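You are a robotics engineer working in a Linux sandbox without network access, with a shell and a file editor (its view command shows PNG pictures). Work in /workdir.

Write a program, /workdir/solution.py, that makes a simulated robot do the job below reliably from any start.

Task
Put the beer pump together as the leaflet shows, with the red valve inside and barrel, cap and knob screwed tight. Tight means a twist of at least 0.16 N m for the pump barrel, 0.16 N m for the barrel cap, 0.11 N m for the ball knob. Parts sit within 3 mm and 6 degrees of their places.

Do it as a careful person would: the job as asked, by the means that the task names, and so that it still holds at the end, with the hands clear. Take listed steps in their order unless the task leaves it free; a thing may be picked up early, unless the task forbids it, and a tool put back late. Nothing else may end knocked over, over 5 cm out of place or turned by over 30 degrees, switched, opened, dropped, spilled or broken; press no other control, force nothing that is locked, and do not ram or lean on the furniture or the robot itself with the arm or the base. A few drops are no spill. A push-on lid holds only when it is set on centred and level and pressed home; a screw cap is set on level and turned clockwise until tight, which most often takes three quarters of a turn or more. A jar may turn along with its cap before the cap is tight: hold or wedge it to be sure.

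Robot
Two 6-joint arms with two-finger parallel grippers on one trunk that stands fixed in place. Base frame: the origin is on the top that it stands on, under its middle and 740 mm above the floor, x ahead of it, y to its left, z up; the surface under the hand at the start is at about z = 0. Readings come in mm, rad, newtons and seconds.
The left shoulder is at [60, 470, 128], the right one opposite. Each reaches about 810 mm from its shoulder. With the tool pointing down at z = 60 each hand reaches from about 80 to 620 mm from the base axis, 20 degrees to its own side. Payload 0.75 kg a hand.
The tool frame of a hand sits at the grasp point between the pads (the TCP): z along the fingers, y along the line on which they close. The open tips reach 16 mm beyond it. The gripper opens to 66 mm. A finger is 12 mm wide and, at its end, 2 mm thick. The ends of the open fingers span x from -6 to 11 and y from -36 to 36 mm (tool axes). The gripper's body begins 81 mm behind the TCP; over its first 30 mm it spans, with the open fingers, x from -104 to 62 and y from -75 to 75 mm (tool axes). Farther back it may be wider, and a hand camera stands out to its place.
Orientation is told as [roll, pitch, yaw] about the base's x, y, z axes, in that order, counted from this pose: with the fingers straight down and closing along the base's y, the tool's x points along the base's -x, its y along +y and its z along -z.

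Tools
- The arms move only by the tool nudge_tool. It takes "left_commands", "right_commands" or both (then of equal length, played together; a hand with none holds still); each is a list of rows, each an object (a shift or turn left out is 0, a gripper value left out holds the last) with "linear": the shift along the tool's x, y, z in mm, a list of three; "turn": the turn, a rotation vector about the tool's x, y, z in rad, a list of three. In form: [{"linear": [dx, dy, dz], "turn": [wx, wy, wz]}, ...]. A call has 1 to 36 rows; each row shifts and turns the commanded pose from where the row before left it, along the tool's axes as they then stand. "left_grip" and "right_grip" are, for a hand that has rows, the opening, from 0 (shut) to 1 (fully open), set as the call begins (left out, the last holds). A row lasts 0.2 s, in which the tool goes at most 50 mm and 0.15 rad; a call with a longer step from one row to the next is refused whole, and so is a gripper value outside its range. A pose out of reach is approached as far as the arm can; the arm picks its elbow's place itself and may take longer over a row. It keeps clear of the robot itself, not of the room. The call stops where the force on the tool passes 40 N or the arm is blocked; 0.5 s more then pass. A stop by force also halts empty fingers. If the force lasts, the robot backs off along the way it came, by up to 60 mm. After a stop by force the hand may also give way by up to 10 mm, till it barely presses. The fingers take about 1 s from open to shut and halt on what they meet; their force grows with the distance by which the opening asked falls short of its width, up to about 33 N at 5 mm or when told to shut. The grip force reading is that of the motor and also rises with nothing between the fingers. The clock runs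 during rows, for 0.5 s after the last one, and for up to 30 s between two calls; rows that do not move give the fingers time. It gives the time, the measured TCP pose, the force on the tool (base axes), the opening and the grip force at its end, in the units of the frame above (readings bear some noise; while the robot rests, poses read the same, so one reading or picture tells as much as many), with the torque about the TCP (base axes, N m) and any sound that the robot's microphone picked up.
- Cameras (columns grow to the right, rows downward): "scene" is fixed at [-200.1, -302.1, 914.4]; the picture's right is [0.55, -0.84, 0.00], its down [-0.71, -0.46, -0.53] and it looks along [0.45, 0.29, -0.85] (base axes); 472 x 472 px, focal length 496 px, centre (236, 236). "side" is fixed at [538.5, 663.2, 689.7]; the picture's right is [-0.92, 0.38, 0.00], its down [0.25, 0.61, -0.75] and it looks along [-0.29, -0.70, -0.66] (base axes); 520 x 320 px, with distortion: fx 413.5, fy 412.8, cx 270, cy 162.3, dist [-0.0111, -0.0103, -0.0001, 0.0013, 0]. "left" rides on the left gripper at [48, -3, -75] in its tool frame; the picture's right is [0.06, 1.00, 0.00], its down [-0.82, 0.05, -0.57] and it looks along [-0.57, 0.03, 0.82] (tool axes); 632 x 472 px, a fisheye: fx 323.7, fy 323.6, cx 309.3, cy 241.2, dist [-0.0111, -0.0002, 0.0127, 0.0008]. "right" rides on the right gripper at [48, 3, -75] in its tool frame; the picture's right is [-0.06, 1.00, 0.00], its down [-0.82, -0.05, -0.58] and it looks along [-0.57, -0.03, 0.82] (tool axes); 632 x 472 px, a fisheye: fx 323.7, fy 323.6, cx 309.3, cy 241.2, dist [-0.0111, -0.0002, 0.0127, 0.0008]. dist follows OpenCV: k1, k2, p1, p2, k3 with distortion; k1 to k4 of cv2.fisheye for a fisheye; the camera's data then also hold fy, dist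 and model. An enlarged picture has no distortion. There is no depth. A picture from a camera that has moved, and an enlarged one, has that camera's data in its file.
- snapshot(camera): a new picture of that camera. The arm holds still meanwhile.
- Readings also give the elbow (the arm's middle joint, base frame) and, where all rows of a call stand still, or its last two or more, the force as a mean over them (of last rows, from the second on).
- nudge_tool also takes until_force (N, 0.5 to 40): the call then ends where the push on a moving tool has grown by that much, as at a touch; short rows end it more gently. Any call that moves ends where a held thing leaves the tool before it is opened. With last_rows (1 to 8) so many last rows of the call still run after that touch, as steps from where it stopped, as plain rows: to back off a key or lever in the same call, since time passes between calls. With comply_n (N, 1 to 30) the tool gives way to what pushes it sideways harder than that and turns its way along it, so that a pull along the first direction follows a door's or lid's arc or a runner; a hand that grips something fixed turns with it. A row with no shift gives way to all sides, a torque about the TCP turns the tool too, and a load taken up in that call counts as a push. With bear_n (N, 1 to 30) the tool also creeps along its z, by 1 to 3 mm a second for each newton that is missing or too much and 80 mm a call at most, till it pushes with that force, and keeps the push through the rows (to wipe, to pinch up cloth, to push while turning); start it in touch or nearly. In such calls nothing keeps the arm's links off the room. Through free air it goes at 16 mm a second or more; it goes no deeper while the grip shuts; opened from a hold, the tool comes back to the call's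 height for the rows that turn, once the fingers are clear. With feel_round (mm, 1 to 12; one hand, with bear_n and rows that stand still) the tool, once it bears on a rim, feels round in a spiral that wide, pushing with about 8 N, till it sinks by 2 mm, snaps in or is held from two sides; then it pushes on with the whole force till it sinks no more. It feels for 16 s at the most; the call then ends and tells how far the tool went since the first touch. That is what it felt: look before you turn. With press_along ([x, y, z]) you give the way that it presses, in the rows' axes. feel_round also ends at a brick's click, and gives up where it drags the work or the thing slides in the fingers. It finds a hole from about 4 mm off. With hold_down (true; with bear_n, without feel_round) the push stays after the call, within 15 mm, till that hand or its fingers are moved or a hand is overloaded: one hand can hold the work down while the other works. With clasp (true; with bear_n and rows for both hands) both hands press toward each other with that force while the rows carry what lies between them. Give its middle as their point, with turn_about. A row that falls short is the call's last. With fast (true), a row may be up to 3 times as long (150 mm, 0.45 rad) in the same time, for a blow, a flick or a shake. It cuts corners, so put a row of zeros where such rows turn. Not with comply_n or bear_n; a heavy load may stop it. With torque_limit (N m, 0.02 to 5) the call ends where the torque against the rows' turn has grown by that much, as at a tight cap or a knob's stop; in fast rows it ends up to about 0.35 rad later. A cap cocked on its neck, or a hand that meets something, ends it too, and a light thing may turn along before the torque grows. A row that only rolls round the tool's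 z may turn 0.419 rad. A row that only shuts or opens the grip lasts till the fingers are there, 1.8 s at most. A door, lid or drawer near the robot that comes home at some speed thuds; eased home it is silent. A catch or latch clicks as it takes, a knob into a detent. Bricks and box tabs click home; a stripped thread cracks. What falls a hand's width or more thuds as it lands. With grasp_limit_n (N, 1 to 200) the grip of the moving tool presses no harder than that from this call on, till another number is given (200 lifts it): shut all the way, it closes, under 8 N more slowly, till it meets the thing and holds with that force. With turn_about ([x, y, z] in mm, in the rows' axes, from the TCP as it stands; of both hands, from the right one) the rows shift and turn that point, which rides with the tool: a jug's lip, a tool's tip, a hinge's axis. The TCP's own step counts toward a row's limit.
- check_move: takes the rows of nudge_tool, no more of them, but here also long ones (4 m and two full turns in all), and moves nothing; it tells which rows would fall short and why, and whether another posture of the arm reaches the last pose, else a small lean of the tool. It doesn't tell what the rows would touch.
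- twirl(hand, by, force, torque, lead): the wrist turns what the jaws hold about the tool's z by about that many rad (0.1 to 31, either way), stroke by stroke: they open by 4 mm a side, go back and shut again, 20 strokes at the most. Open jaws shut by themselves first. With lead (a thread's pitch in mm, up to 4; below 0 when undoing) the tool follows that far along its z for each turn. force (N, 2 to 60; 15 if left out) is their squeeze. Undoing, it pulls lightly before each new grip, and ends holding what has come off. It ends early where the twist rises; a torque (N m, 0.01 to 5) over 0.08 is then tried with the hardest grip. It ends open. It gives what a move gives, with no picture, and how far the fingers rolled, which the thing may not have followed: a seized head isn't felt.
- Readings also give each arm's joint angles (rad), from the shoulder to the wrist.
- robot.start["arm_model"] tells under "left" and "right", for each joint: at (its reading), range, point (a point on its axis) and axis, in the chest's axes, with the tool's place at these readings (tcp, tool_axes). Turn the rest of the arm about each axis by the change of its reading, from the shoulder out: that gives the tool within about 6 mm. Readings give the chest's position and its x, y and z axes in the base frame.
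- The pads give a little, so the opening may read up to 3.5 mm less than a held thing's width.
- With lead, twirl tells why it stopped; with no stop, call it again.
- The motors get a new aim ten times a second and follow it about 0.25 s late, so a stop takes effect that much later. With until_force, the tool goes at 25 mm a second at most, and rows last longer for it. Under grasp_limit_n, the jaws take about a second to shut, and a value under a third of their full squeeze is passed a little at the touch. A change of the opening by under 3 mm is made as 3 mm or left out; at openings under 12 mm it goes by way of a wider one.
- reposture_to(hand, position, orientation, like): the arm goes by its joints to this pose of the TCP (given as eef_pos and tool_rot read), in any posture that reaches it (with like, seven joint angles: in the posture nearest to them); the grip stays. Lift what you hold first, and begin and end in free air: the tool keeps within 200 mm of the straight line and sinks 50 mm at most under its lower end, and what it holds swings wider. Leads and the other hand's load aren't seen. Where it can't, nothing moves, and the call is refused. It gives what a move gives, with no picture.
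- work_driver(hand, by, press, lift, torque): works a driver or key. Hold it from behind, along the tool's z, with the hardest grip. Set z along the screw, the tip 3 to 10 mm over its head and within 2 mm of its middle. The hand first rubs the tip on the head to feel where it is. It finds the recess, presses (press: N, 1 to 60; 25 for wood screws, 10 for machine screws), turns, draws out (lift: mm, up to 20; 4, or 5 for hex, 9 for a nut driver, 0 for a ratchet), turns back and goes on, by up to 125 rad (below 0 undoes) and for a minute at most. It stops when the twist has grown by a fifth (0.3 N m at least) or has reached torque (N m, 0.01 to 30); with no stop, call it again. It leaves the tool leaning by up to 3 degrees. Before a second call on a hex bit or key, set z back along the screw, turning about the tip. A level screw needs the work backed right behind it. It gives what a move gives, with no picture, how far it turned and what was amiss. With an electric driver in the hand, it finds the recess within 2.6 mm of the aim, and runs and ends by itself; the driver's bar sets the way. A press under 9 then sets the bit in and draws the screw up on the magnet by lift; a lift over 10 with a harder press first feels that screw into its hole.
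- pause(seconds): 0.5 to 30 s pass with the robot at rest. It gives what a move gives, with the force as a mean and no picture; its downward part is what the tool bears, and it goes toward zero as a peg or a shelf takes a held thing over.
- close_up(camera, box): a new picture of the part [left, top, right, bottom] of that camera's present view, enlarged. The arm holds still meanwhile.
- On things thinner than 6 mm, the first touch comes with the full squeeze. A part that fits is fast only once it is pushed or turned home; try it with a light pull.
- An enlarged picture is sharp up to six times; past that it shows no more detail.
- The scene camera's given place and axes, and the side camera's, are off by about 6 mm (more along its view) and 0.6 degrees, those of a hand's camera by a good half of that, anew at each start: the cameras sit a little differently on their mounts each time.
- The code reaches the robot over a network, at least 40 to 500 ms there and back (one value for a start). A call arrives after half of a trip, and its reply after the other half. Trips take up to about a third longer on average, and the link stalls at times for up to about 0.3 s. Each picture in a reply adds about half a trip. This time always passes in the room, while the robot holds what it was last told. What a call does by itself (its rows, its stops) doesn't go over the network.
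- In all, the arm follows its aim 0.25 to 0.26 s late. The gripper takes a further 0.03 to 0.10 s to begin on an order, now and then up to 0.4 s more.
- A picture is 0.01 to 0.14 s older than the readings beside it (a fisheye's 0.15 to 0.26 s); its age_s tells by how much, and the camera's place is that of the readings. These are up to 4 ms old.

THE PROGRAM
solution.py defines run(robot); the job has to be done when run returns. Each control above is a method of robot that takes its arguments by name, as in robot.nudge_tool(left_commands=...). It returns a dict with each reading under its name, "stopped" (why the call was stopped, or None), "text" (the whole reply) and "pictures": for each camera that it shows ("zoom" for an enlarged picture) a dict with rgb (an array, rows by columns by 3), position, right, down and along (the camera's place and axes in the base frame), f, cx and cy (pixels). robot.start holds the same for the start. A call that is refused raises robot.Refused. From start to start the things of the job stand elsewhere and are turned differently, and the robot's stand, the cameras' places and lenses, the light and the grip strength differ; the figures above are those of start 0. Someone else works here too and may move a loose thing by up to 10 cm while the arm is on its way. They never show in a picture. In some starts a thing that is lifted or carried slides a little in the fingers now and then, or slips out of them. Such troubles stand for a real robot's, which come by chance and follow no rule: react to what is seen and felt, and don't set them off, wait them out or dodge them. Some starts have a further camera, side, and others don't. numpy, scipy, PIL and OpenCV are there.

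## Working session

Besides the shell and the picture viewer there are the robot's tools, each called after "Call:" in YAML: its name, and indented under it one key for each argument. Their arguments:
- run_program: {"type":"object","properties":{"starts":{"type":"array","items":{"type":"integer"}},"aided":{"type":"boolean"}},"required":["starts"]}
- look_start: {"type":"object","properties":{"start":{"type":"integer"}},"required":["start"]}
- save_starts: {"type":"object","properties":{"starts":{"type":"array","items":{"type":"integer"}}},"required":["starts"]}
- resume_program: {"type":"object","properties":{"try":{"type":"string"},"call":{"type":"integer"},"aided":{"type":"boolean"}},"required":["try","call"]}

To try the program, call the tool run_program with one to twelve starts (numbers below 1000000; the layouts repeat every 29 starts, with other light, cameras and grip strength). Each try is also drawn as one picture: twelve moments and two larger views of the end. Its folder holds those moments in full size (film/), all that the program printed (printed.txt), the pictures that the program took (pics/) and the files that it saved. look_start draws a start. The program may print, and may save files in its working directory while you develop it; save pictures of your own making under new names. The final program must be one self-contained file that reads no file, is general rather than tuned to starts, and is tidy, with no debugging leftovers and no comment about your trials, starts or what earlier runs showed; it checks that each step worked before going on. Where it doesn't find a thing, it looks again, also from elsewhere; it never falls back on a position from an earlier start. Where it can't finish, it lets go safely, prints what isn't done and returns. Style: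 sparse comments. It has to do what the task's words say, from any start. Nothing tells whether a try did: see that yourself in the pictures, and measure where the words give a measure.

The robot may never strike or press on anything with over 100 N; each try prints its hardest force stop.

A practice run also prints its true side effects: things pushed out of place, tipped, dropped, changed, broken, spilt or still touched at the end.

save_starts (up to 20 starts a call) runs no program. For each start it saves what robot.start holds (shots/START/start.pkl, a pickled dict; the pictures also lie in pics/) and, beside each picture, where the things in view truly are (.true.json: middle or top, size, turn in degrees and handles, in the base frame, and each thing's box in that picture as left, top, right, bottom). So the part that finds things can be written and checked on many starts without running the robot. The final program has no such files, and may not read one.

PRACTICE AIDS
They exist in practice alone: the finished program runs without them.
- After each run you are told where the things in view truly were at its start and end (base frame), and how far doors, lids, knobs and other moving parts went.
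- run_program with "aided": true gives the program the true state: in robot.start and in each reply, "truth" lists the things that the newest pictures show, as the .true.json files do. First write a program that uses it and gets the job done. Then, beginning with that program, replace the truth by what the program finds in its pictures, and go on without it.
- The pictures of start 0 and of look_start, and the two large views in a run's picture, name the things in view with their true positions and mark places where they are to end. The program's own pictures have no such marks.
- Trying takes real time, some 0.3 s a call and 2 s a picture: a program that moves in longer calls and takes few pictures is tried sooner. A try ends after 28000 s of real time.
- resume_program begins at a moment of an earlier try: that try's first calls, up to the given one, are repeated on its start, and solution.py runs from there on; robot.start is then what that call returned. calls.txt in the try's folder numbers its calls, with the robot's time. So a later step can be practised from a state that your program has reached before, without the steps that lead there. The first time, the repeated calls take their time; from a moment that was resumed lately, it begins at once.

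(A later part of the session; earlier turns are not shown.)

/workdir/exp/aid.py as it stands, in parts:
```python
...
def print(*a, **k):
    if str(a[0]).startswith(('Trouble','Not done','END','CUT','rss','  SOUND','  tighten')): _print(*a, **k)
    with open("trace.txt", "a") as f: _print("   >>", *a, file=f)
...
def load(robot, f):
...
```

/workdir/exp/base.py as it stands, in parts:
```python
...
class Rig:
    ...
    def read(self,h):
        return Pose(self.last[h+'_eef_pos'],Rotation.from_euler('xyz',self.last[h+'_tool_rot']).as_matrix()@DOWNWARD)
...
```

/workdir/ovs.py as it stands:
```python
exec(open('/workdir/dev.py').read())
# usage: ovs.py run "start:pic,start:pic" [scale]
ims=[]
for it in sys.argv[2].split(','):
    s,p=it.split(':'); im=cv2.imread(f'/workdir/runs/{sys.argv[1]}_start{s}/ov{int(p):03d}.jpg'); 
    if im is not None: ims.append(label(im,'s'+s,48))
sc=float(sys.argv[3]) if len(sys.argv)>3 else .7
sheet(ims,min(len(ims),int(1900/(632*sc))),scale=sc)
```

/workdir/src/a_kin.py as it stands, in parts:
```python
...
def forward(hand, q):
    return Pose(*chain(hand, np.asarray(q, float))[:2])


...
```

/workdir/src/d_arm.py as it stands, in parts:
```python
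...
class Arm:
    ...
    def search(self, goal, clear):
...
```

```bash
cd /workdir && for s in 1 2 3 4 5 6 7 8 10 11 12 18; do echo "S$s $(grep -h 'found \[' runs/032_start$s/trace.txt | head -1 | grep -o "('block[^)]*)") $(grep -h '>> stand' runs/032_start$s/trace.txt | cut -c12-60 | head -1) | $(grep -h 'ck stand' runs/032_start$s/trace.txt | head -1| cut -c18-)"; grep -h "spot drying" runs/032_start$s/trace.txt | cut -c25-75 | tr '\n' ';'; echo; awk '/^[0-9]+ close/{p=$NF} />> measure/{sub(/   >> measure /,""); printf "   %s: %s\n", p,$0}' runs/032_start$s/trace.txt | grep -v "knob"; done; head -42 runs/032_start6/trace.txt | grep -v pause | cut -c1-130
```

```text
S1 ('block', [262.0, 241.0, 9.0])  left [170.  80.   0.] 0.40126347405704027 0 |  call 57 pics 26 cpu 125
True 0.56 0.94 [261.59 240.58   0.18] [0. 0. 1.];
   39: check valve 0.86 1.00 [ 0.05 -0.18  0.36] [0. 0.]
   44: pump barrel 0.96 0.73 [ 0.83 -0.86  1.25] [-0.    0.01]
   47: pump plunger 0.91 1.00 [-0.95  0.3  -1.35] [-0.  0.]
   73: barrel cap 0.15 0.26 [ 2.6   0.05 11.37] [ 0. -0.]
   74: barrel cap 0.80 1.00 [1.96 0.46 0.48] [ 0.01 -0.  ]
S2 ('block', [265.0, 239.0, 9.0])  left [ 70. 180.   0.] 0.4011759460676816 0 |  call 71 pics 30 cpu 159
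True 0.54 0.99 [263.93 241.84   0.04] [0. 0. 1.];True 0.30 0.77 [266.08 239.33  -0.01] [-0. -0.  1.];True 0.56 0.87 [264.66 239.13   0.06] [-0.  0.  1.];
   43: check valve 0.85 1.00 [ 0.72 -0.21  0.13] [0. 0.]
   48: pump barrel 0.92 0.87 [ 1.5  -0.12  1.71] [0. 0.]
   51: pump plunger 0.87 1.00 [ 0.73 -0.21 -1.71] [ 0.   -0.01]
S3 ('block', [265.0, 239.0, 9.0])  left [110. 140.   0.] 0.3975107353097906 0 |  call 86 pics 36 cpu 181
True 0.56 0.66 [263.36 239.63  -0.  ] [0. 0. 1.];True 0.44 0.70 [263.36 241.93  -0.02] [0. 0. 1.];True 0.42 0.90 [263.67 239.14  -0.02] [-0.  0.  1.];True 0.47 0.51 [264.35 166.08   0.03] [-0. -0.  1.];True 0.55 0.73 [263.49 247.11   0.01] [ 0. -0.  1.];True 0.63 1.00 [264.68 239.21   0.26] [-0. -0.  1.];
   49: check valve 0.87 1.00 [-0.93 -0.99  0.31] [0. 0.]
   54: pump barrel 0.97 0.75 [ 0.16 -2.32  1.25] [-0.  0.]
   57: pump plunger 0.91 1.00 [-0.16 -0.21  0.41] [-0.   -0.01]
   62: barrel cap 0.85 0.37 [ 0.39 -0.25  1.36] [0.01 0.  ]
   63: barrel cap 0.85 1.00 [-0.03  0.42  1.31] [0.01 0.01]
S4 ('block', None)  left [170. 120.   0.] -0.002724437948038068 0.2 |  call 90 pics 36 cpu 170
True 0.53 0.85 [314.05 188.42   0.02] [0. 0. 1.];True 0.49 1.00 [312.78 187.8    0.02] [ 0. -0.  1.];True 0.52 1.00 [314.04 188.73  -0.03] [-0.  0.  1.];
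   49: check valve 0.87 1.00 [-0.56 -0.36  0.29] [0. 0.]
   54: pump barrel 0.96 0.88 [ 1.99 -0.29  1.83] [0.   0.01]
   57: pump plunger 0.90 1.00 [ 0.29 -0.18 -1.3 ] [ 0. -0.]
   62: barrel cap 0.96 0.35 [ 1.29  0.53 -0.15] [0.   0.01]
   63: barrel cap 0.82 1.00 [ 1.14 -0.77  1.  ] [0.01 0.  ]
S5 ('block', None)  left [230. 140.   0.] 0.3925164927996153 0 |  call 94 pics 41 cpu 206
True 0.30 0.73 [277.19 247.04   0.  ] [ 0. -0.  1.];True 0.51 1.00 [264.96 236.04  -0.03] [-0. -0.  1.];True 0.41 1.00 [263.33 236.72   0.02] [0. 0. 1.];True 0.51 0.85 [264.78 236.76  -0.01] [-0.  0.  1.];True 0.20 1.00 [ 616.32 -423.44   -0.01] [-0. -0.  ;True 0.24 0.93 [263.13 235.91  -0.01] [0. 0. 1.];True 0.53 1.00 [277.22 253.33   0.03] [0. 0. 1.];True 0.51 0.91 [276.67 253.44  -0.03] [-0.  0.  1.];True 0.56 1.00 [276.85 253.1    0.1 ] [ 0. -0.  1.];
S6   | 

S7 ('block', [261.0, 239.0, 9.0])  right [ 250. -140.    0.] -0.3959511761439257 0 |  call 88 pics 37 cpu 185
True 0.65 0.69 [260.13 241.1    0.09] [0. 0. 1.];True 0.44 0.70 [260.04 255.11   0.12] [0. 0. 1.];True 0.51 0.48 [260.7  165.7    0.05] [-0. -0.  1.];True 0.44 0.78 [260.61 240.25   0.01] [-0.  0.  1.];True 0.43 0.86 [260.91 240.22   0.01] [-0.  0.  1.];True 0.56 1.00 [260.59 238.61   0.1 ] [-0. -0.  1.];
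   50: check valve 0.86 1.00 [0.45 0.55 0.5 ] [ 0. -0.]
   55: pump barrel 0.81 0.67 [-0.88  0.81  3.02] [ 0. -0.]
   60: pump barrel 0.83 0.95 [-0.03  1.42  1.51] [ 0.   -0.01]
   61: pump barrel 0.82 0.99 [-0.68  0.87  2.28] [-0.  0.]
   66: pump plunger 0.91 1.00 [-0.22 -0.04  0.74] [ 0. -0.]
   69: barrel cap 0.80 0.72 [-1.2  -0.54  0.81] [ 0.   -0.01]
S8 ('block', [218.0, 289.0, 9.0])  left [110. 140.   0.] 0.3944246193849551 0 |  call 71 pics 29 cpu 172
True 0.39 1.00 [217.85 288.98  -0.04] [-0.  0.  1.];True 0.66 0.71 [217.6  289.28   0.12] [-0.  0.  1.];
   42: check valve 0.85 1.00 [ 0.56 -0.29  0.47] [0. 0.]
   47: pump barrel 0.94 0.86 [ 0.99 -0.8   1.96] [0.   0.01]
   50: pump plunger 0.90 1.00 [ 0.02 -0.07  0.31] [ 0. -0.]
   55: barrel cap 0.52 0.17 [0.83 0.11 2.35] [ 0. -0.]
   56: barrel cap 0.81 1.00 [-0.02 -1.04  0.56] [0.01 0.01]
S10 ('block', [442.0, 210.0, 9.0])  right [ 230. -140.    0.] -0.4024642500100061 0. |  call 56 pics 25 cpu 132
True 0.53 0.98 [441.55 209.41   0.03] [-0. -0.  1.];True 0.64 1.00 [441.6  210.47   0.01] [-0.  0.  1.];
   40: check valve 0.87 1.00 [-0.6   0.5   0.41] [ 0. -0.]
   45: pump barrel 0.81 0.81 [-1.07  2.1   2.33] [0.   0.01]
   50: pump plunger 0.99 1.00 [ 0.01 -0.19 -2.51] [ 0. -0.]
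   53: barrel cap 0.68 1.00 [-1.15 -0.58  1.5 ] [0. 0.]
S11 ('block', [256.0, 340.0, 9.0])  left [270. 140.   0.] 0.40344031404074315 0 |  call 65 pics 30 cpu 154
True 0.64 0.82 [255.75 340.3    0.02] [0. 0. 1.];
   43: check valve 0.86 1.00 [ 0.25 -0.79  0.38] [0. 0.]
   48: pump barrel 0.97 0.83 [0.85 0.35 1.54] [-0.    0.01]
   58: pump plunger 0.89 1.00 [-0.5  -0.09  0.  ] [ 0. -0.]
   61: barrel cap 0.84 1.00 [ 0.29 -0.29  0.99] [-0. -0.]
S12 ('block', [314.0, 288.0, 9.0])  left [170.  80.   0.] 0.40060275254021616 0 |  call 66 pics 30 cpu 151
True 0.58 0.72 [314.02 288.17  -0.06] [-0.  0.  1.];
   45: check valve 0.89 1.00 [ 0.   -0.47  0.47] [ 0. -0.]
   50: pump barrel 0.90 0.86 [ 0.75 -2.53  1.36] [0. 0.]
   53: pump plunger 0.94 1.00 [-0.49  0.18 -1.61] [-0.  0.]
   59: barrel cap 1.00 0.41 [-0.19  0.73  2.96] [-0. -0.]
   64: barrel cap 0.82 1.00 [0.25 0.2  1.11] [-0.  0.]
   65: barrel cap 0.92 0.53 [-1.51 -0.34  1.11] [0.01 0.01]
S18 ('block', [370.0, 282.0, 9.0])  left [250. 140.   0.] 0.3983246148123756 0 |  call 61 pics 29 cpu 181
True 0.45 1.00 [368.62 285.61  -0.03] [ 0. -0.  1.];True 0.65 1.00 [370.06 282.4    0.13] [0. 0. 1.];
   46: check valve 0.87 1.00 [-0.11 -0.72  0.56] [0. 0.]
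   51: pump barrel 0.93 0.79 [ 1.34 -0.92  2.13] [-0.  0.]
   54: pump plunger 0.89 1.00 [-0.39  0.22 -1.5 ] [-0. -0.]
   66: barrel cap 0.84 1.00 [ 1.37 -0.37  1.21] [0.   0.02]
1 close camera=left box=[173, 0, 360, 144] t=None pic 3
   >> spot pump body True 0.88 1.00 [324.71  80.95 -11.87] [-0.02 -0.09  1.  ]
2 nudge right=10 right_grip=1.0 t=12.2 | r p [ 149.5 -350.4  301.8] z [10.7 13.1] F [2.3 0.1 2.1] tw -0.03 q6 0.05 w 66.1
3 nudge left=4 left_grip=1.0 t=14.4 | l p [297.8  55.9 266.6] z [ 0.4 -7.2] F [-2.8  5.7 -2.4] tw -0.07 q6 0.91 w 66.1
5 snaps camera=left t=None pic 4
6 close camera=left box=[281, 39, 449, 174] t=None pic 5
   >> spot pump body True 0.94 1.00 [331.96  80.96  -8.04] [-0.04 -0.09  1.  ]
7 nudge left=11 left_grip=1.0 t=38.0 | l p [ 79.5 207.6 234.9] z [ 25.2 -29.5] F [-1.1 -2.   1.2] tw -0.05 q6 1.42 w 66.1
9 close camera=left box=[295, 83, 431, 206] t=None pic 6
10 nudge left=14 left_grip=1.0 t=46.8 | l p [259.5 324.5 249.2] z [ 14.2 -33. ] F [ 1.6 -1.2  2.1] tw 0.04 q6 -1.04 w 66.1
12 close camera=left box=[194, 79, 321, 199] t=None pic 7
13 nudge left=15 left_grip=1.0 t=55.5 | l p [268.8 152.2 272.1] z [ 28.9 -19.9] F [-0.5  2.7 -1.4] tw 0.01 q6 -1.22 w 66.1
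15 close camera=left box=[186, 90, 338, 248] t=None pic 8
16 nudge left=12 left_grip=1.0 t=62.5 | l p [456.4 303.7 264. ] z [-12.8 -31. ] F [-4.9 -0.2 -2.2] tw 0.07 q6 -1.90 w 66.1
18 close camera=left box=[236, 93, 345, 212] t=None pic 9
   >> cal left [2. 1. 1. 2. 2.] [323.13  46.57   0.  ]
19 nudge left=14 left_grip=1.0 t=70.1 | l p [149.  350.4 300.9] z [ 10.2 -13.6] F [1.2 0.2 3.4] tw -0.07 q6 0.02 w 66.1
20 nudge right=8 right_grip=1.0 t=73.1 | r p [ 190.4 -136.7  288.5] z [19.4 20.8] F [-0.4 -3.7 -1.9] tw -0.06 q6 0.02 w 66.1
22 snaps camera=right t=None pic 10
23 close camera=right box=[283, 73, 390, 181] t=None pic 11
   >> spot pump body True 0.87 0.96 [292.77  48.58  -6.85] [ 0.08 -0.04  1.  ]
24 nudge right=8 right_grip=1.0 t=98.2 | r p [ 457.7 -168.8  332.7] z [-5.4 35.8] F [-5.2 -3.6 -4. ] tw -0.06 q6 -1.25 w 66.1
26 close camera=right box=[286, 0, 422, 83] t=None pic 12
27 snaps camera=right t=None pic 13
28 close camera=right box=[311, 109, 389, 179] t=None pic 14
   >> spot pump body True 0.24 1.00 [455.79 274.68   8.18] [-0.03 -0.04  1.  ]
29 nudge right=8 right_grip=1.0 t=114.9 | r p [ 330.7 -241.   282.6] z [ 7.1 49.3] F [3.7 1.9 1.9] tw -0.04 q6 -1.42 w 66.1
31 close camera=right box=[206, 0, 342, 88] t=None pic 15
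32 snaps camera=right t=None pic 16
33 nudge right=26 right_grip=1.0 t=127.5 | r p [264.3  44.8 259.1] z [ 4.8 19.1] F [1.  4.7 2.7] tw -0.08 q6 -2.87 w 66.1
35 close camera=right box=[270, 0, 491, 141] t=None pic 17
36 snaps camera=right t=None pic 18
37 close camera=right box=[272, 58, 404, 208] t=None pic 19
```

```bash
cd /workdir && python - <<'E'
import re
for s in (4,5,8,18,3):
    p=None;out=[]
    for l in open(f'/workdir/runs/032_start{s}/trace.txt'):
        m=re.search(r'pic (\d+)',l)
        if m and l[0].isdigit(): p=m.group(1)
        if 'spot drying' in l: out.append(p)
    print(s,out)
E
python ovs.py 032 "6:11,6:12,4:26,4:30,5:30,5:35,7:55,12:59" 0.75
```

```text
4 ['24', '27', '35']
5 ['26', '29', '32', '35', '36', '40', '70', '72', '75']
8 ['25', '29']
18 ['17', '27']
3 ['21', '22', '25', '29', '34', '36']
```

```bash
cd /workdir && python ovs.py 032 "6:11,4:24,4:27,4:35,5:29,5:32,8:25,18:27" 0.75
```

```text
(no output)
```

View /workdir/v/a.png

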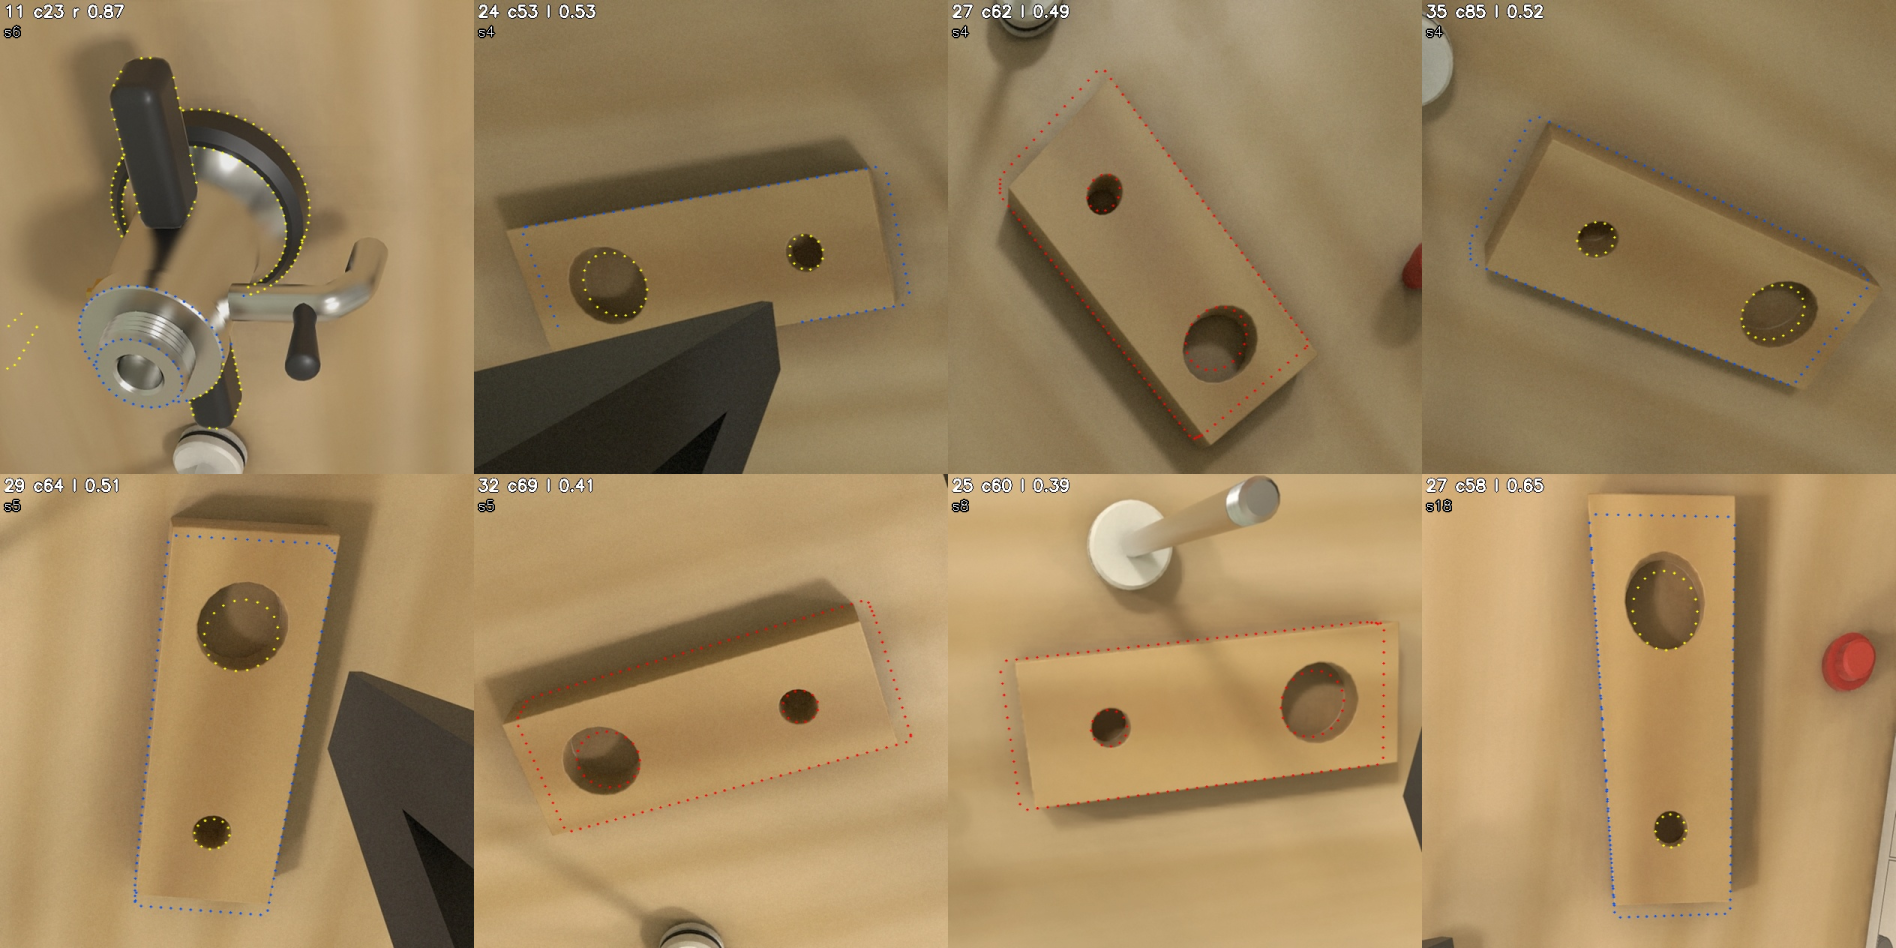

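```bash
cd /workdir && cat > /tmp/m1.py <<'E'
exec(open('/workdir/dev.py').read())
M=pickle.load(open('/workdir/runs/032_start4/moves.pkl','rb'))
for n,name,A in M:
    if 96<=n<=113:
        h,q,aim,slack,held=A[0]
        print(n,name[:5],forward(h,q).p.round(1),'aim',forward(h,aim).p.round(1),'slack',(slack*1e3).round(0),'aim-q',((aim-q)*1e3).round(0))
E
python /tmp/m1.py; grep -h "^10[89] " runs/032_start4/trace.txt; for s in 1 2 3 7 8 10 11 12 18; do grep -A3 "close .* pump body width 4" runs/032_start$s/trace.txt | cut -c1-110 | head -3; done
```

```text
96 nudge [308.3 -48.6  74.6] aim [306.7 -49.6 112.2] slack [ 1. -1.  3. -4. -3.  3.] aim-q [  6. -31. -65.  -7.  71.  -1.]
97 pause [308.4 -48.2  73.1] aim [312.7 -49.5  86.1] slack [ 1.  1. -0. -6. -0.  4.] aim-q [ -3. -17. -10.  -8.  -0.  10.]
98 nudge [309.4 -48.   69.3] aim [312.7 -49.5  86.1] slack [ 1.  1. -0. -6. -0.  4.] aim-q [ -3. -24. -10.  -2.   3.   2.]
99 pause [309.4 -48.1  69.3] aim [311.4 -52.3  84.4] slack [ 1. -0. -0. -4. -2.  1.] aim-q [  1. -19. -12.  -4.  -6.   4.]
100 nudge [309.2 -49.7  69.7] aim [311.4 -52.3  84.4] slack [ 1. -0. -0. -4. -2.  1.] aim-q [  1. -22.  -4.  -8.  -6.   5.]
101 pause [309.1 -49.8  70. ] aim [310.7 -53.6  94.7] slack [ 1. -3. -0. -4. -3. -1.] aim-q [  1. -39.  -7.  -2.  -4.  -8.]
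102 nudge [308.8 -48.6  68.4] aim [310.7 -53.6  94.7] slack [ 1. -3. -0. -4. -3. -1.] aim-q [  0. -37. -15.  -1.  -3.  -7.]
103 pause [308.7 -48.5  68.4] aim [310.5 -51.9  94.2] slack [ 1. -5. -2. -4. -3. -3.] aim-q [  0. -40.  -9.  -3.  -0. -10.]
104 nudge [308.9 -49.1  70.8] aim [310.5 -51.9  94.2] slack [ 1. -5. -2. -4. -3. -3.] aim-q [  1. -39.  -3.  -4.  -4.  -6.]
105 pause [308.9 -49.4  71.3] aim [311.1 -54.5  99.9] slack [ 1. -5. -1. -4. -4. -3.] aim-q [  1. -41. -14.  -2.  -4.  -8.]
106 nudge [309.6 -49.4  75.3] aim [311.1 -54.5  99.9] slack [ 1. -5. -1. -4. -4. -3.] aim-q [  2. -39.  -6.  -3. -12.  -2.]
107 pause [309.6 -49.4  75.3] aim [311.1 -54.5  99.9] slack [ 1. -5. -1. -4. -4. -3.] aim-q [  2. -39.  -6.  -3. -12.  -2.]
108 nudge [308.4 -48.4  98.8] aim [311.1 -54.5  99.9] slack [ 1. -5. -1. -4. -4. -3.] aim-q [   2.  -39.   75.   -9. -100.   14.]
109 nudge [249.1  -1.8  75. ] aim [249.1  -1.8  75. ] slack [ 1. -6. -0. -6. -8. -2.] aim-q [0. 0. 0. 0. 0. 0.]
110 nudge [173.1 121.5  90.1] aim [173.1 121.5  90.1] slack [0. 0. 0. 0. 0. 0.] aim-q [0. 0. 0. 0. 0. 0.]
111 pause [173.  122.   90.1] aim [169.6 119.5 108.8] slack [  4. -14.   1.  -1.   6.   3.] aim-q [ 12. -48.  -4.  -3.   8.  11.]
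113 nudge [169.2 122.7  80.9] aim [169.6 119.5 108.8] slack [  4. -14.   1.  -1.   6.   3.] aim-q [ 15. -46. -39. -24.  60.  12.]
108 nudge left=4 t=397.1 | l p [306.8 -50.1  98.1] z [10.9  0.2] F [-2.7  8.7 -8.4] tw 0.04 q6 1.26 w 47.5
109 nudge left=10 t=399.0 | l p [247.8  -3.6  74.6] z [9.5 6.2] F [-4.7  9.1 -1.5] tw 0.00 q6 1.36 w 47.8 STOP stopped in row 5 (left hand): the force on the tool passed its limit at 40 N (the readings are from after the stop); the commanded pose is now the measured one
   >> close left pump body width 47.2 [-0.76 -0.28  1.03]
70 nudge left=4 t=250.7 | l p [254.9   3.9  79.8] z [-0.6  1.9] F [ 0.7 -1.3 -8.4] tw 0.01 q6 -1.95 w 47.2
71 nudge left=7 t=252.9 | l p [168.6  78.2  96.6] z [-0.1 -0.2] F [ 0.5 -0.6 -4. ] tw -0.05 q6 -1.43 w 47.2
   >> close left pump body width 47.2 [-0.34 -0.11  0.52]
82 nudge left=4 t=310.4 | l p [258.3   2.9  81.4] z [-0.8  1.8] F [-0.2  1.2 -8.8] tw -0.03 q6 -1.96 w 47.2
83 nudge left=9 t=312.9 | l p [ 70.3 179.7  94.2] z [-0.4  0.4] F [ 0.2 -4.5 -6.5] tw -0.06 q6 -1.19 w 47.2
   >> close left pump body width 47.2 [0.16 1.45 0.63]
103 nudge left=4 t=359.6 | l p [256.5   2.9  78.3] z [-0.6  1.2] F [ 0.7 -1.3 -8.7] tw 0.01 q6 -1.97 w 47.2
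104 nudge left=10 t=362.2 | l p [111.3 142.   96.2] z [ 0.1 -0.1] F [ 1.5 -0.7 -4.8] tw -0.05 q6 -1.33 w 47.2
   >> close right pump body width 47.0 [-0.32  0.07 -0.11]
104 nudge right=4 t=360.7 | r p [255.8  -3.   84.4] z [-0.6 -1.5] F [ 0.7 -0.6 -9.4] tw -0.03 q6 1.17 w 47.0
105 nudge right=8 t=363.1 | r p [ 250.6 -140.1   96.5] z [0.2 0.1] F [ 0.7  0.  -5.2] tw 0.05 q6 1.44 w 47.0
   >> close left pump body width 47.0 [0.21 0.12 1.02]
82 nudge left=4 t=333.1 | l p [208.9  54.   80.4] z [-0.7  1.7] F [-0.2 -0.3 -9.5] tw -0.02 q6 1.26 w 47.0
83 nudge left=8 t=335.6 | l p [108.9 139.2  95.5] z [0.  0.1] F [ 0.1  0.2 -4.6] tw -0.04 q6 1.86 w 47.0
   >> close right pump body width 47.4 [-0.1  -0.52  0.9 ]
68 nudge right=4 t=254.4 | r p [308.1  49.6  88.9] z [10.6 -1.1] F [-3.1 -7.  -8.5] tw -0.03 q6 1.17 w 47.4
69 nudge right=10 t=257.1 | r p [ 229.8 -140.2   89.9] z [10.2 -4.6] F [-0.5  0.5 -4.7] tw 0.01 q6 1.68 w 47.4
   >> close left pump body width 47.3 [-2.13 -1.41 -0.78]
83 nudge left=4 t=267.4 | l p [252.1 102.8  85.7] z [-0.5  1. ] F [ 1.3  0.2 -9.3] tw -0.01 q6 1.04 w 47.3
84 nudge left=5 t=269.0 | l p [271.7 139.6  92.4] z [0.4 0.4] F [ 2.5 -6.4 -7.2] tw -0.04 q6 1.35 w 47.3
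   >> close left pump body width 47.3 [0.59 0.21 1.84]
78 nudge left=4 t=291.1 | l p [305.1  53.1  77.1] z [-1.5  2.1] F [-0.1  0.3 -9.9] tw 0.05 q6 1.04 w 47.3
79 nudge left=8 t=293.6 | l p [170.1  79.   94.7] z [-0.3 -0.3] F [-0.8 -0.6 -4.7] tw -0.07 q6 1.70 w 47.6
   >> close left pump body width 47.2 [ 1.06 -0.13  0.43]
74 nudge left=4 t=313.1 | l p [253.2 103.9  82.2] z [-0.9  1.3] F [ 0.1 -1.  -9.4] tw 0.01 q6 -2.08 w 47.2
75 nudge left=5 t=314.9 | l p [252.1 140.8  91.8] z [-0.2  0.5] F [ 3.3 -5.4 -7.1] tw -0.02 q6 -1.72 w 47.2
```

```bash
cd /workdir; ls; wc -l src/*.py; cat build.sh; cat exp/aid.py
```

```text
__pycache__
build.sh
dev.py
exp
old
ov.py
ovs.py
pics
runs
sheet.py
shots
show.py
solution.py
src
start0
v
  181 src/a_kin.py
  307 src/b_fit.py
  135 src/c_shapes.py
  367 src/d_arm.py
  124 src/e_world.py
  231 src/f_senses.py
  178 src/g_handling.py
  392 src/h_pump.py
 1915 total
#!/bin/bash
cd /workdir; cat src/*.py "$@" > solution.py; python -m py_compile solution.py

import pickle, time, os
np.set_printoptions(precision=2, suppress=True, linewidth=200)
N = dict(calls=0, pics=0, view=None, fits=[])
_print = print
def print(*a, **k):
    if str(a[0]).startswith(('Trouble','Not done','END','CUT','rss','  SOUND','  tighten')): _print(*a, **k)
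    with open("trace.txt", "a") as f: _print("   >>", *a, file=f)
def flush_view():
    v = N["view"]
    if v is None: return
    im = (255 * (v.rgb[..., ::-1] / 255.) ** .8).astype(np.uint8).copy(); best = {}
    for view, shape, F in N["fits"]:
        k = id(shape.rings)
        if k not in best or F.score > best[k][2].score: best[k] = (view, shape, F)
    txt = "%d c%d %s" % (N["pics"], N["at"], v.arm.hand[0])
    for view, shape, F in best.values():
        if F.share > 0.2:
            s = Sight(view, shape, F.pose)
            for p, k, ok in zip(s.px, s.known, s.seen):
                if ok: cv2.circle(im, tuple(int(x) for x in np.round(p * 16)), 16, ((0, 255, 255) if k else (255, 80, 0)) if F.share > .5 else (0, 0, 255), -1, cv2.LINE_AA, 4)
        txt += " %.2f" % F.share
    cv2.putText(im, txt, (5, 22), 0, 0.7, (0, 0, 0), 4); cv2.putText(im, txt, (5, 22), 0, 0.7, (255, 255, 255), 2)
    cv2.imwrite("ov%03d.jpg" % N["pics"], im)
    d = dict(pic=N["pic"], hand=v.arm.hand, q=v.q, at=(v.at.p, v.at.R), front=v.front.astype(np.float32), errors=N["errors"], width=N["width"],
             fits=[(pp(view.at), len(shape.rings), shape.floor, pp(F.pose), F.share) for view, shape, F in best.values()])
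    pickle.dump(d, open("rec%03d.pkl" % N["pics"], "wb"))
    N["view"], N["fits"] = None, []
_view_of, _fit, _call = Arm.view_of, fit, World.call
def view_of(self, pic):
    flush_view(); v = _view_of(self, pic)
    N.update(view=v, pic=pic, pics=N["pics"] + 1, at=N["calls"], errors=self.errors.copy(), width=self.width)
    return v
def fit(view, shape, *a, **k):
    F = _fit(view, shape, *a, **k)
    if N["view"] is not None and view.rgb is N["view"].rgb: N["fits"].append((view, shape, F))
    return F
def call(self, name, **k):
    r = _call(self, name, **k); N["calls"] += 1
    h = [a for a in self.arms if a.hand + "_commands" in k or k.get("camera") == a.hand]
    self.active = h or getattr(self, "active", [])
    o = {x: (len(y) if x.endswith("commands") else (round(y, 3) if isinstance(y, float) else y)) for x, y in k.items()}
    t = "%d %s %s t=%s" % (N["calls"], name[:5], " ".join("%s=%s" % (x.replace("_commands", ""), y) for x, y in o.items()), r.get("clock"))
    if "clock" in r:
        for a in self.active:
            t += " | %s p %s z %s F %s tw %.2f q6 %.2f w %.1f" % (a.hand[0], np.round(a.pose.p, 1), np.round(a.pose.z[:2] * 57.3, 1), np.round(r.get(a.hand + "_mean force", r[a.hand + "_ft_force"]), 1), a.twist, a.q[5], a.width)
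        if r["stopped"]:
            t += " STOP " + str(r["stopped"])
            if "torque" not in r["stopped"]: _print("  STOP", N["calls"], r["stopped"][:90])
        snd = [l for l in r["text"].split("\n") if "sound" in l.lower() or "heard" in l.lower()]
        if snd: print("  SOUND", N["calls"], snd)
    else: t += " pic %d" % (N["pics"] + 1)
    self.last = r
    with open("trace.txt", "a") as f: f.write(t + "\n")
    return r
Arm.view_of, World.call = view_of, call
def pp(p): return None if p is None else (p.p, p.R)
def up(p): return None if p is None else Pose(*p)
def save(w, tag):
    w.call("pause", seconds=0.5)
    S = dict(n=N["calls"], start=dict(w.start), parts=[pp(p.pose) for p in w.parts], leaflet=pp(w.leaflet), todo=len(w.todo), top=w.top.hand, stand=pp(w.stand), is_on=w.is_on,
             stands=w.calibration.stands, sights=[(s[0].hand, s[1], s[2], pp(s[3]), s[4]) for s in w.calibration.sights],
             arms=[dict(errors=a.errors, slack=a.slack, aim=pp(a.aim), **{n: g and (w.parts.index(g.part), g.height, g.width, g.slant, pp(g.pose)) for n, g in (("held", a.held), ("steadies", a.steadies))}) for a in w.arms])
    pickle.dump(S, open("ck_%s.pkl" % tag, "wb")); print("== ck", tag, "call", N["calls"], "pics", N["pics"], "cpu %.0f" % time.process_time())
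def load(robot, f):
    S = pickle.load(open(f, "rb")); now = robot.start
    class R:
        start = S["start"]; Refused = robot.Refused
        def __getattr__(s, n): return getattr(robot, n)
    w = _Job(R()); N["calls"] = S["n"]; w.doubt = 0; w.overviews = []
    while len(w.todo) > S["todo"]: w.body.take_on(w.todo.pop(0))
    for p, x in zip(w.parts, S["parts"]): p.pose = up(x)
    w.leaflet, w.stand, w.is_on = up(S["leaflet"]), up(S["stand"]), S["is_on"]
    A = {a.hand: a for a in w.arms}; w.top = A[S["top"]]; w.helper = w.other(w.top)
    w.calibration.stands = S["stands"]; w.calibration.sights = [(A[s[0]], s[1], s[2], up(s[3]), s[4]) for s in S["sights"]]
    for a, d in zip(w.arms, S["arms"]):
        a.update(now); a.errors, a.slack, a.aim = d["errors"], d["slack"], up(d["aim"])
        for n in ("held", "steadies"):
            if d[n]:
                i, h, wd, sl, ps = d[n]; g = Grip(w.parts[i], (h, wd, 0), sl); g.pose = up(ps); setattr(a, n, g)
    return w
_Job = Job
def hook(name, tag):
    f = getattr(_Job, name)
    def g(self, *a):
        save(self, tag(self, *a)); return f(self, *a)
    setattr(_Job, name, g)
hook("mount", lambda w, p: p.name.split()[1])
hook("screw", lambda w, p: p.name.split()[1] + "_on")
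def stand_body(self, f=_Job.stand_body):
    print("found", [(p.name.split()[1], p.pose and p.middle().round().tolist()) for p in self.parts], self.leaflet and (self.leaflet.p[:2], round(np.degrees(bearing(self.leaflet.R[:, 0])) - 90)))
    save(self, "stand"); f(self)
_Job.stand_body = stand_body
_run = run
def run(robot):
    try: _run(robot)
    finally: flush_view(); print("END calls", N["calls"], "pics", N["pics"], "cpu %.0f" % time.process_time())
class Cut(BaseException): pass
MOVES = []
_call2 = World.call
def call2(self, name, **k):
    r = _call2(self, name, **k)
    if "clock" in r:
        MOVES.append((N["calls"], name, [(a.hand, a.q.copy(), a.joints_of(a.aim, a.q), a.slack.copy(), bool(a.held or a.steadies)) for a in self.arms]))
        if r["clock"] > LIMIT: raise Cut()
    return r
World.call = call2
LIMIT = 2100
_attempt, TR = attempt, []
def attempt(step):
    ok = _attempt(step)
    if not ok: TR.append(1)
    if len(TR) > 3: raise Cut()
    return ok
_run2 = run
def run(robot):
    import resource
    try: _run2(robot)
    except Cut: print("CUT")
    finally:
        pickle.dump(MOVES, open("moves.pkl", "wb")); print("rss", resource.getrusage(0).ru_maxrss // 1024)
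```

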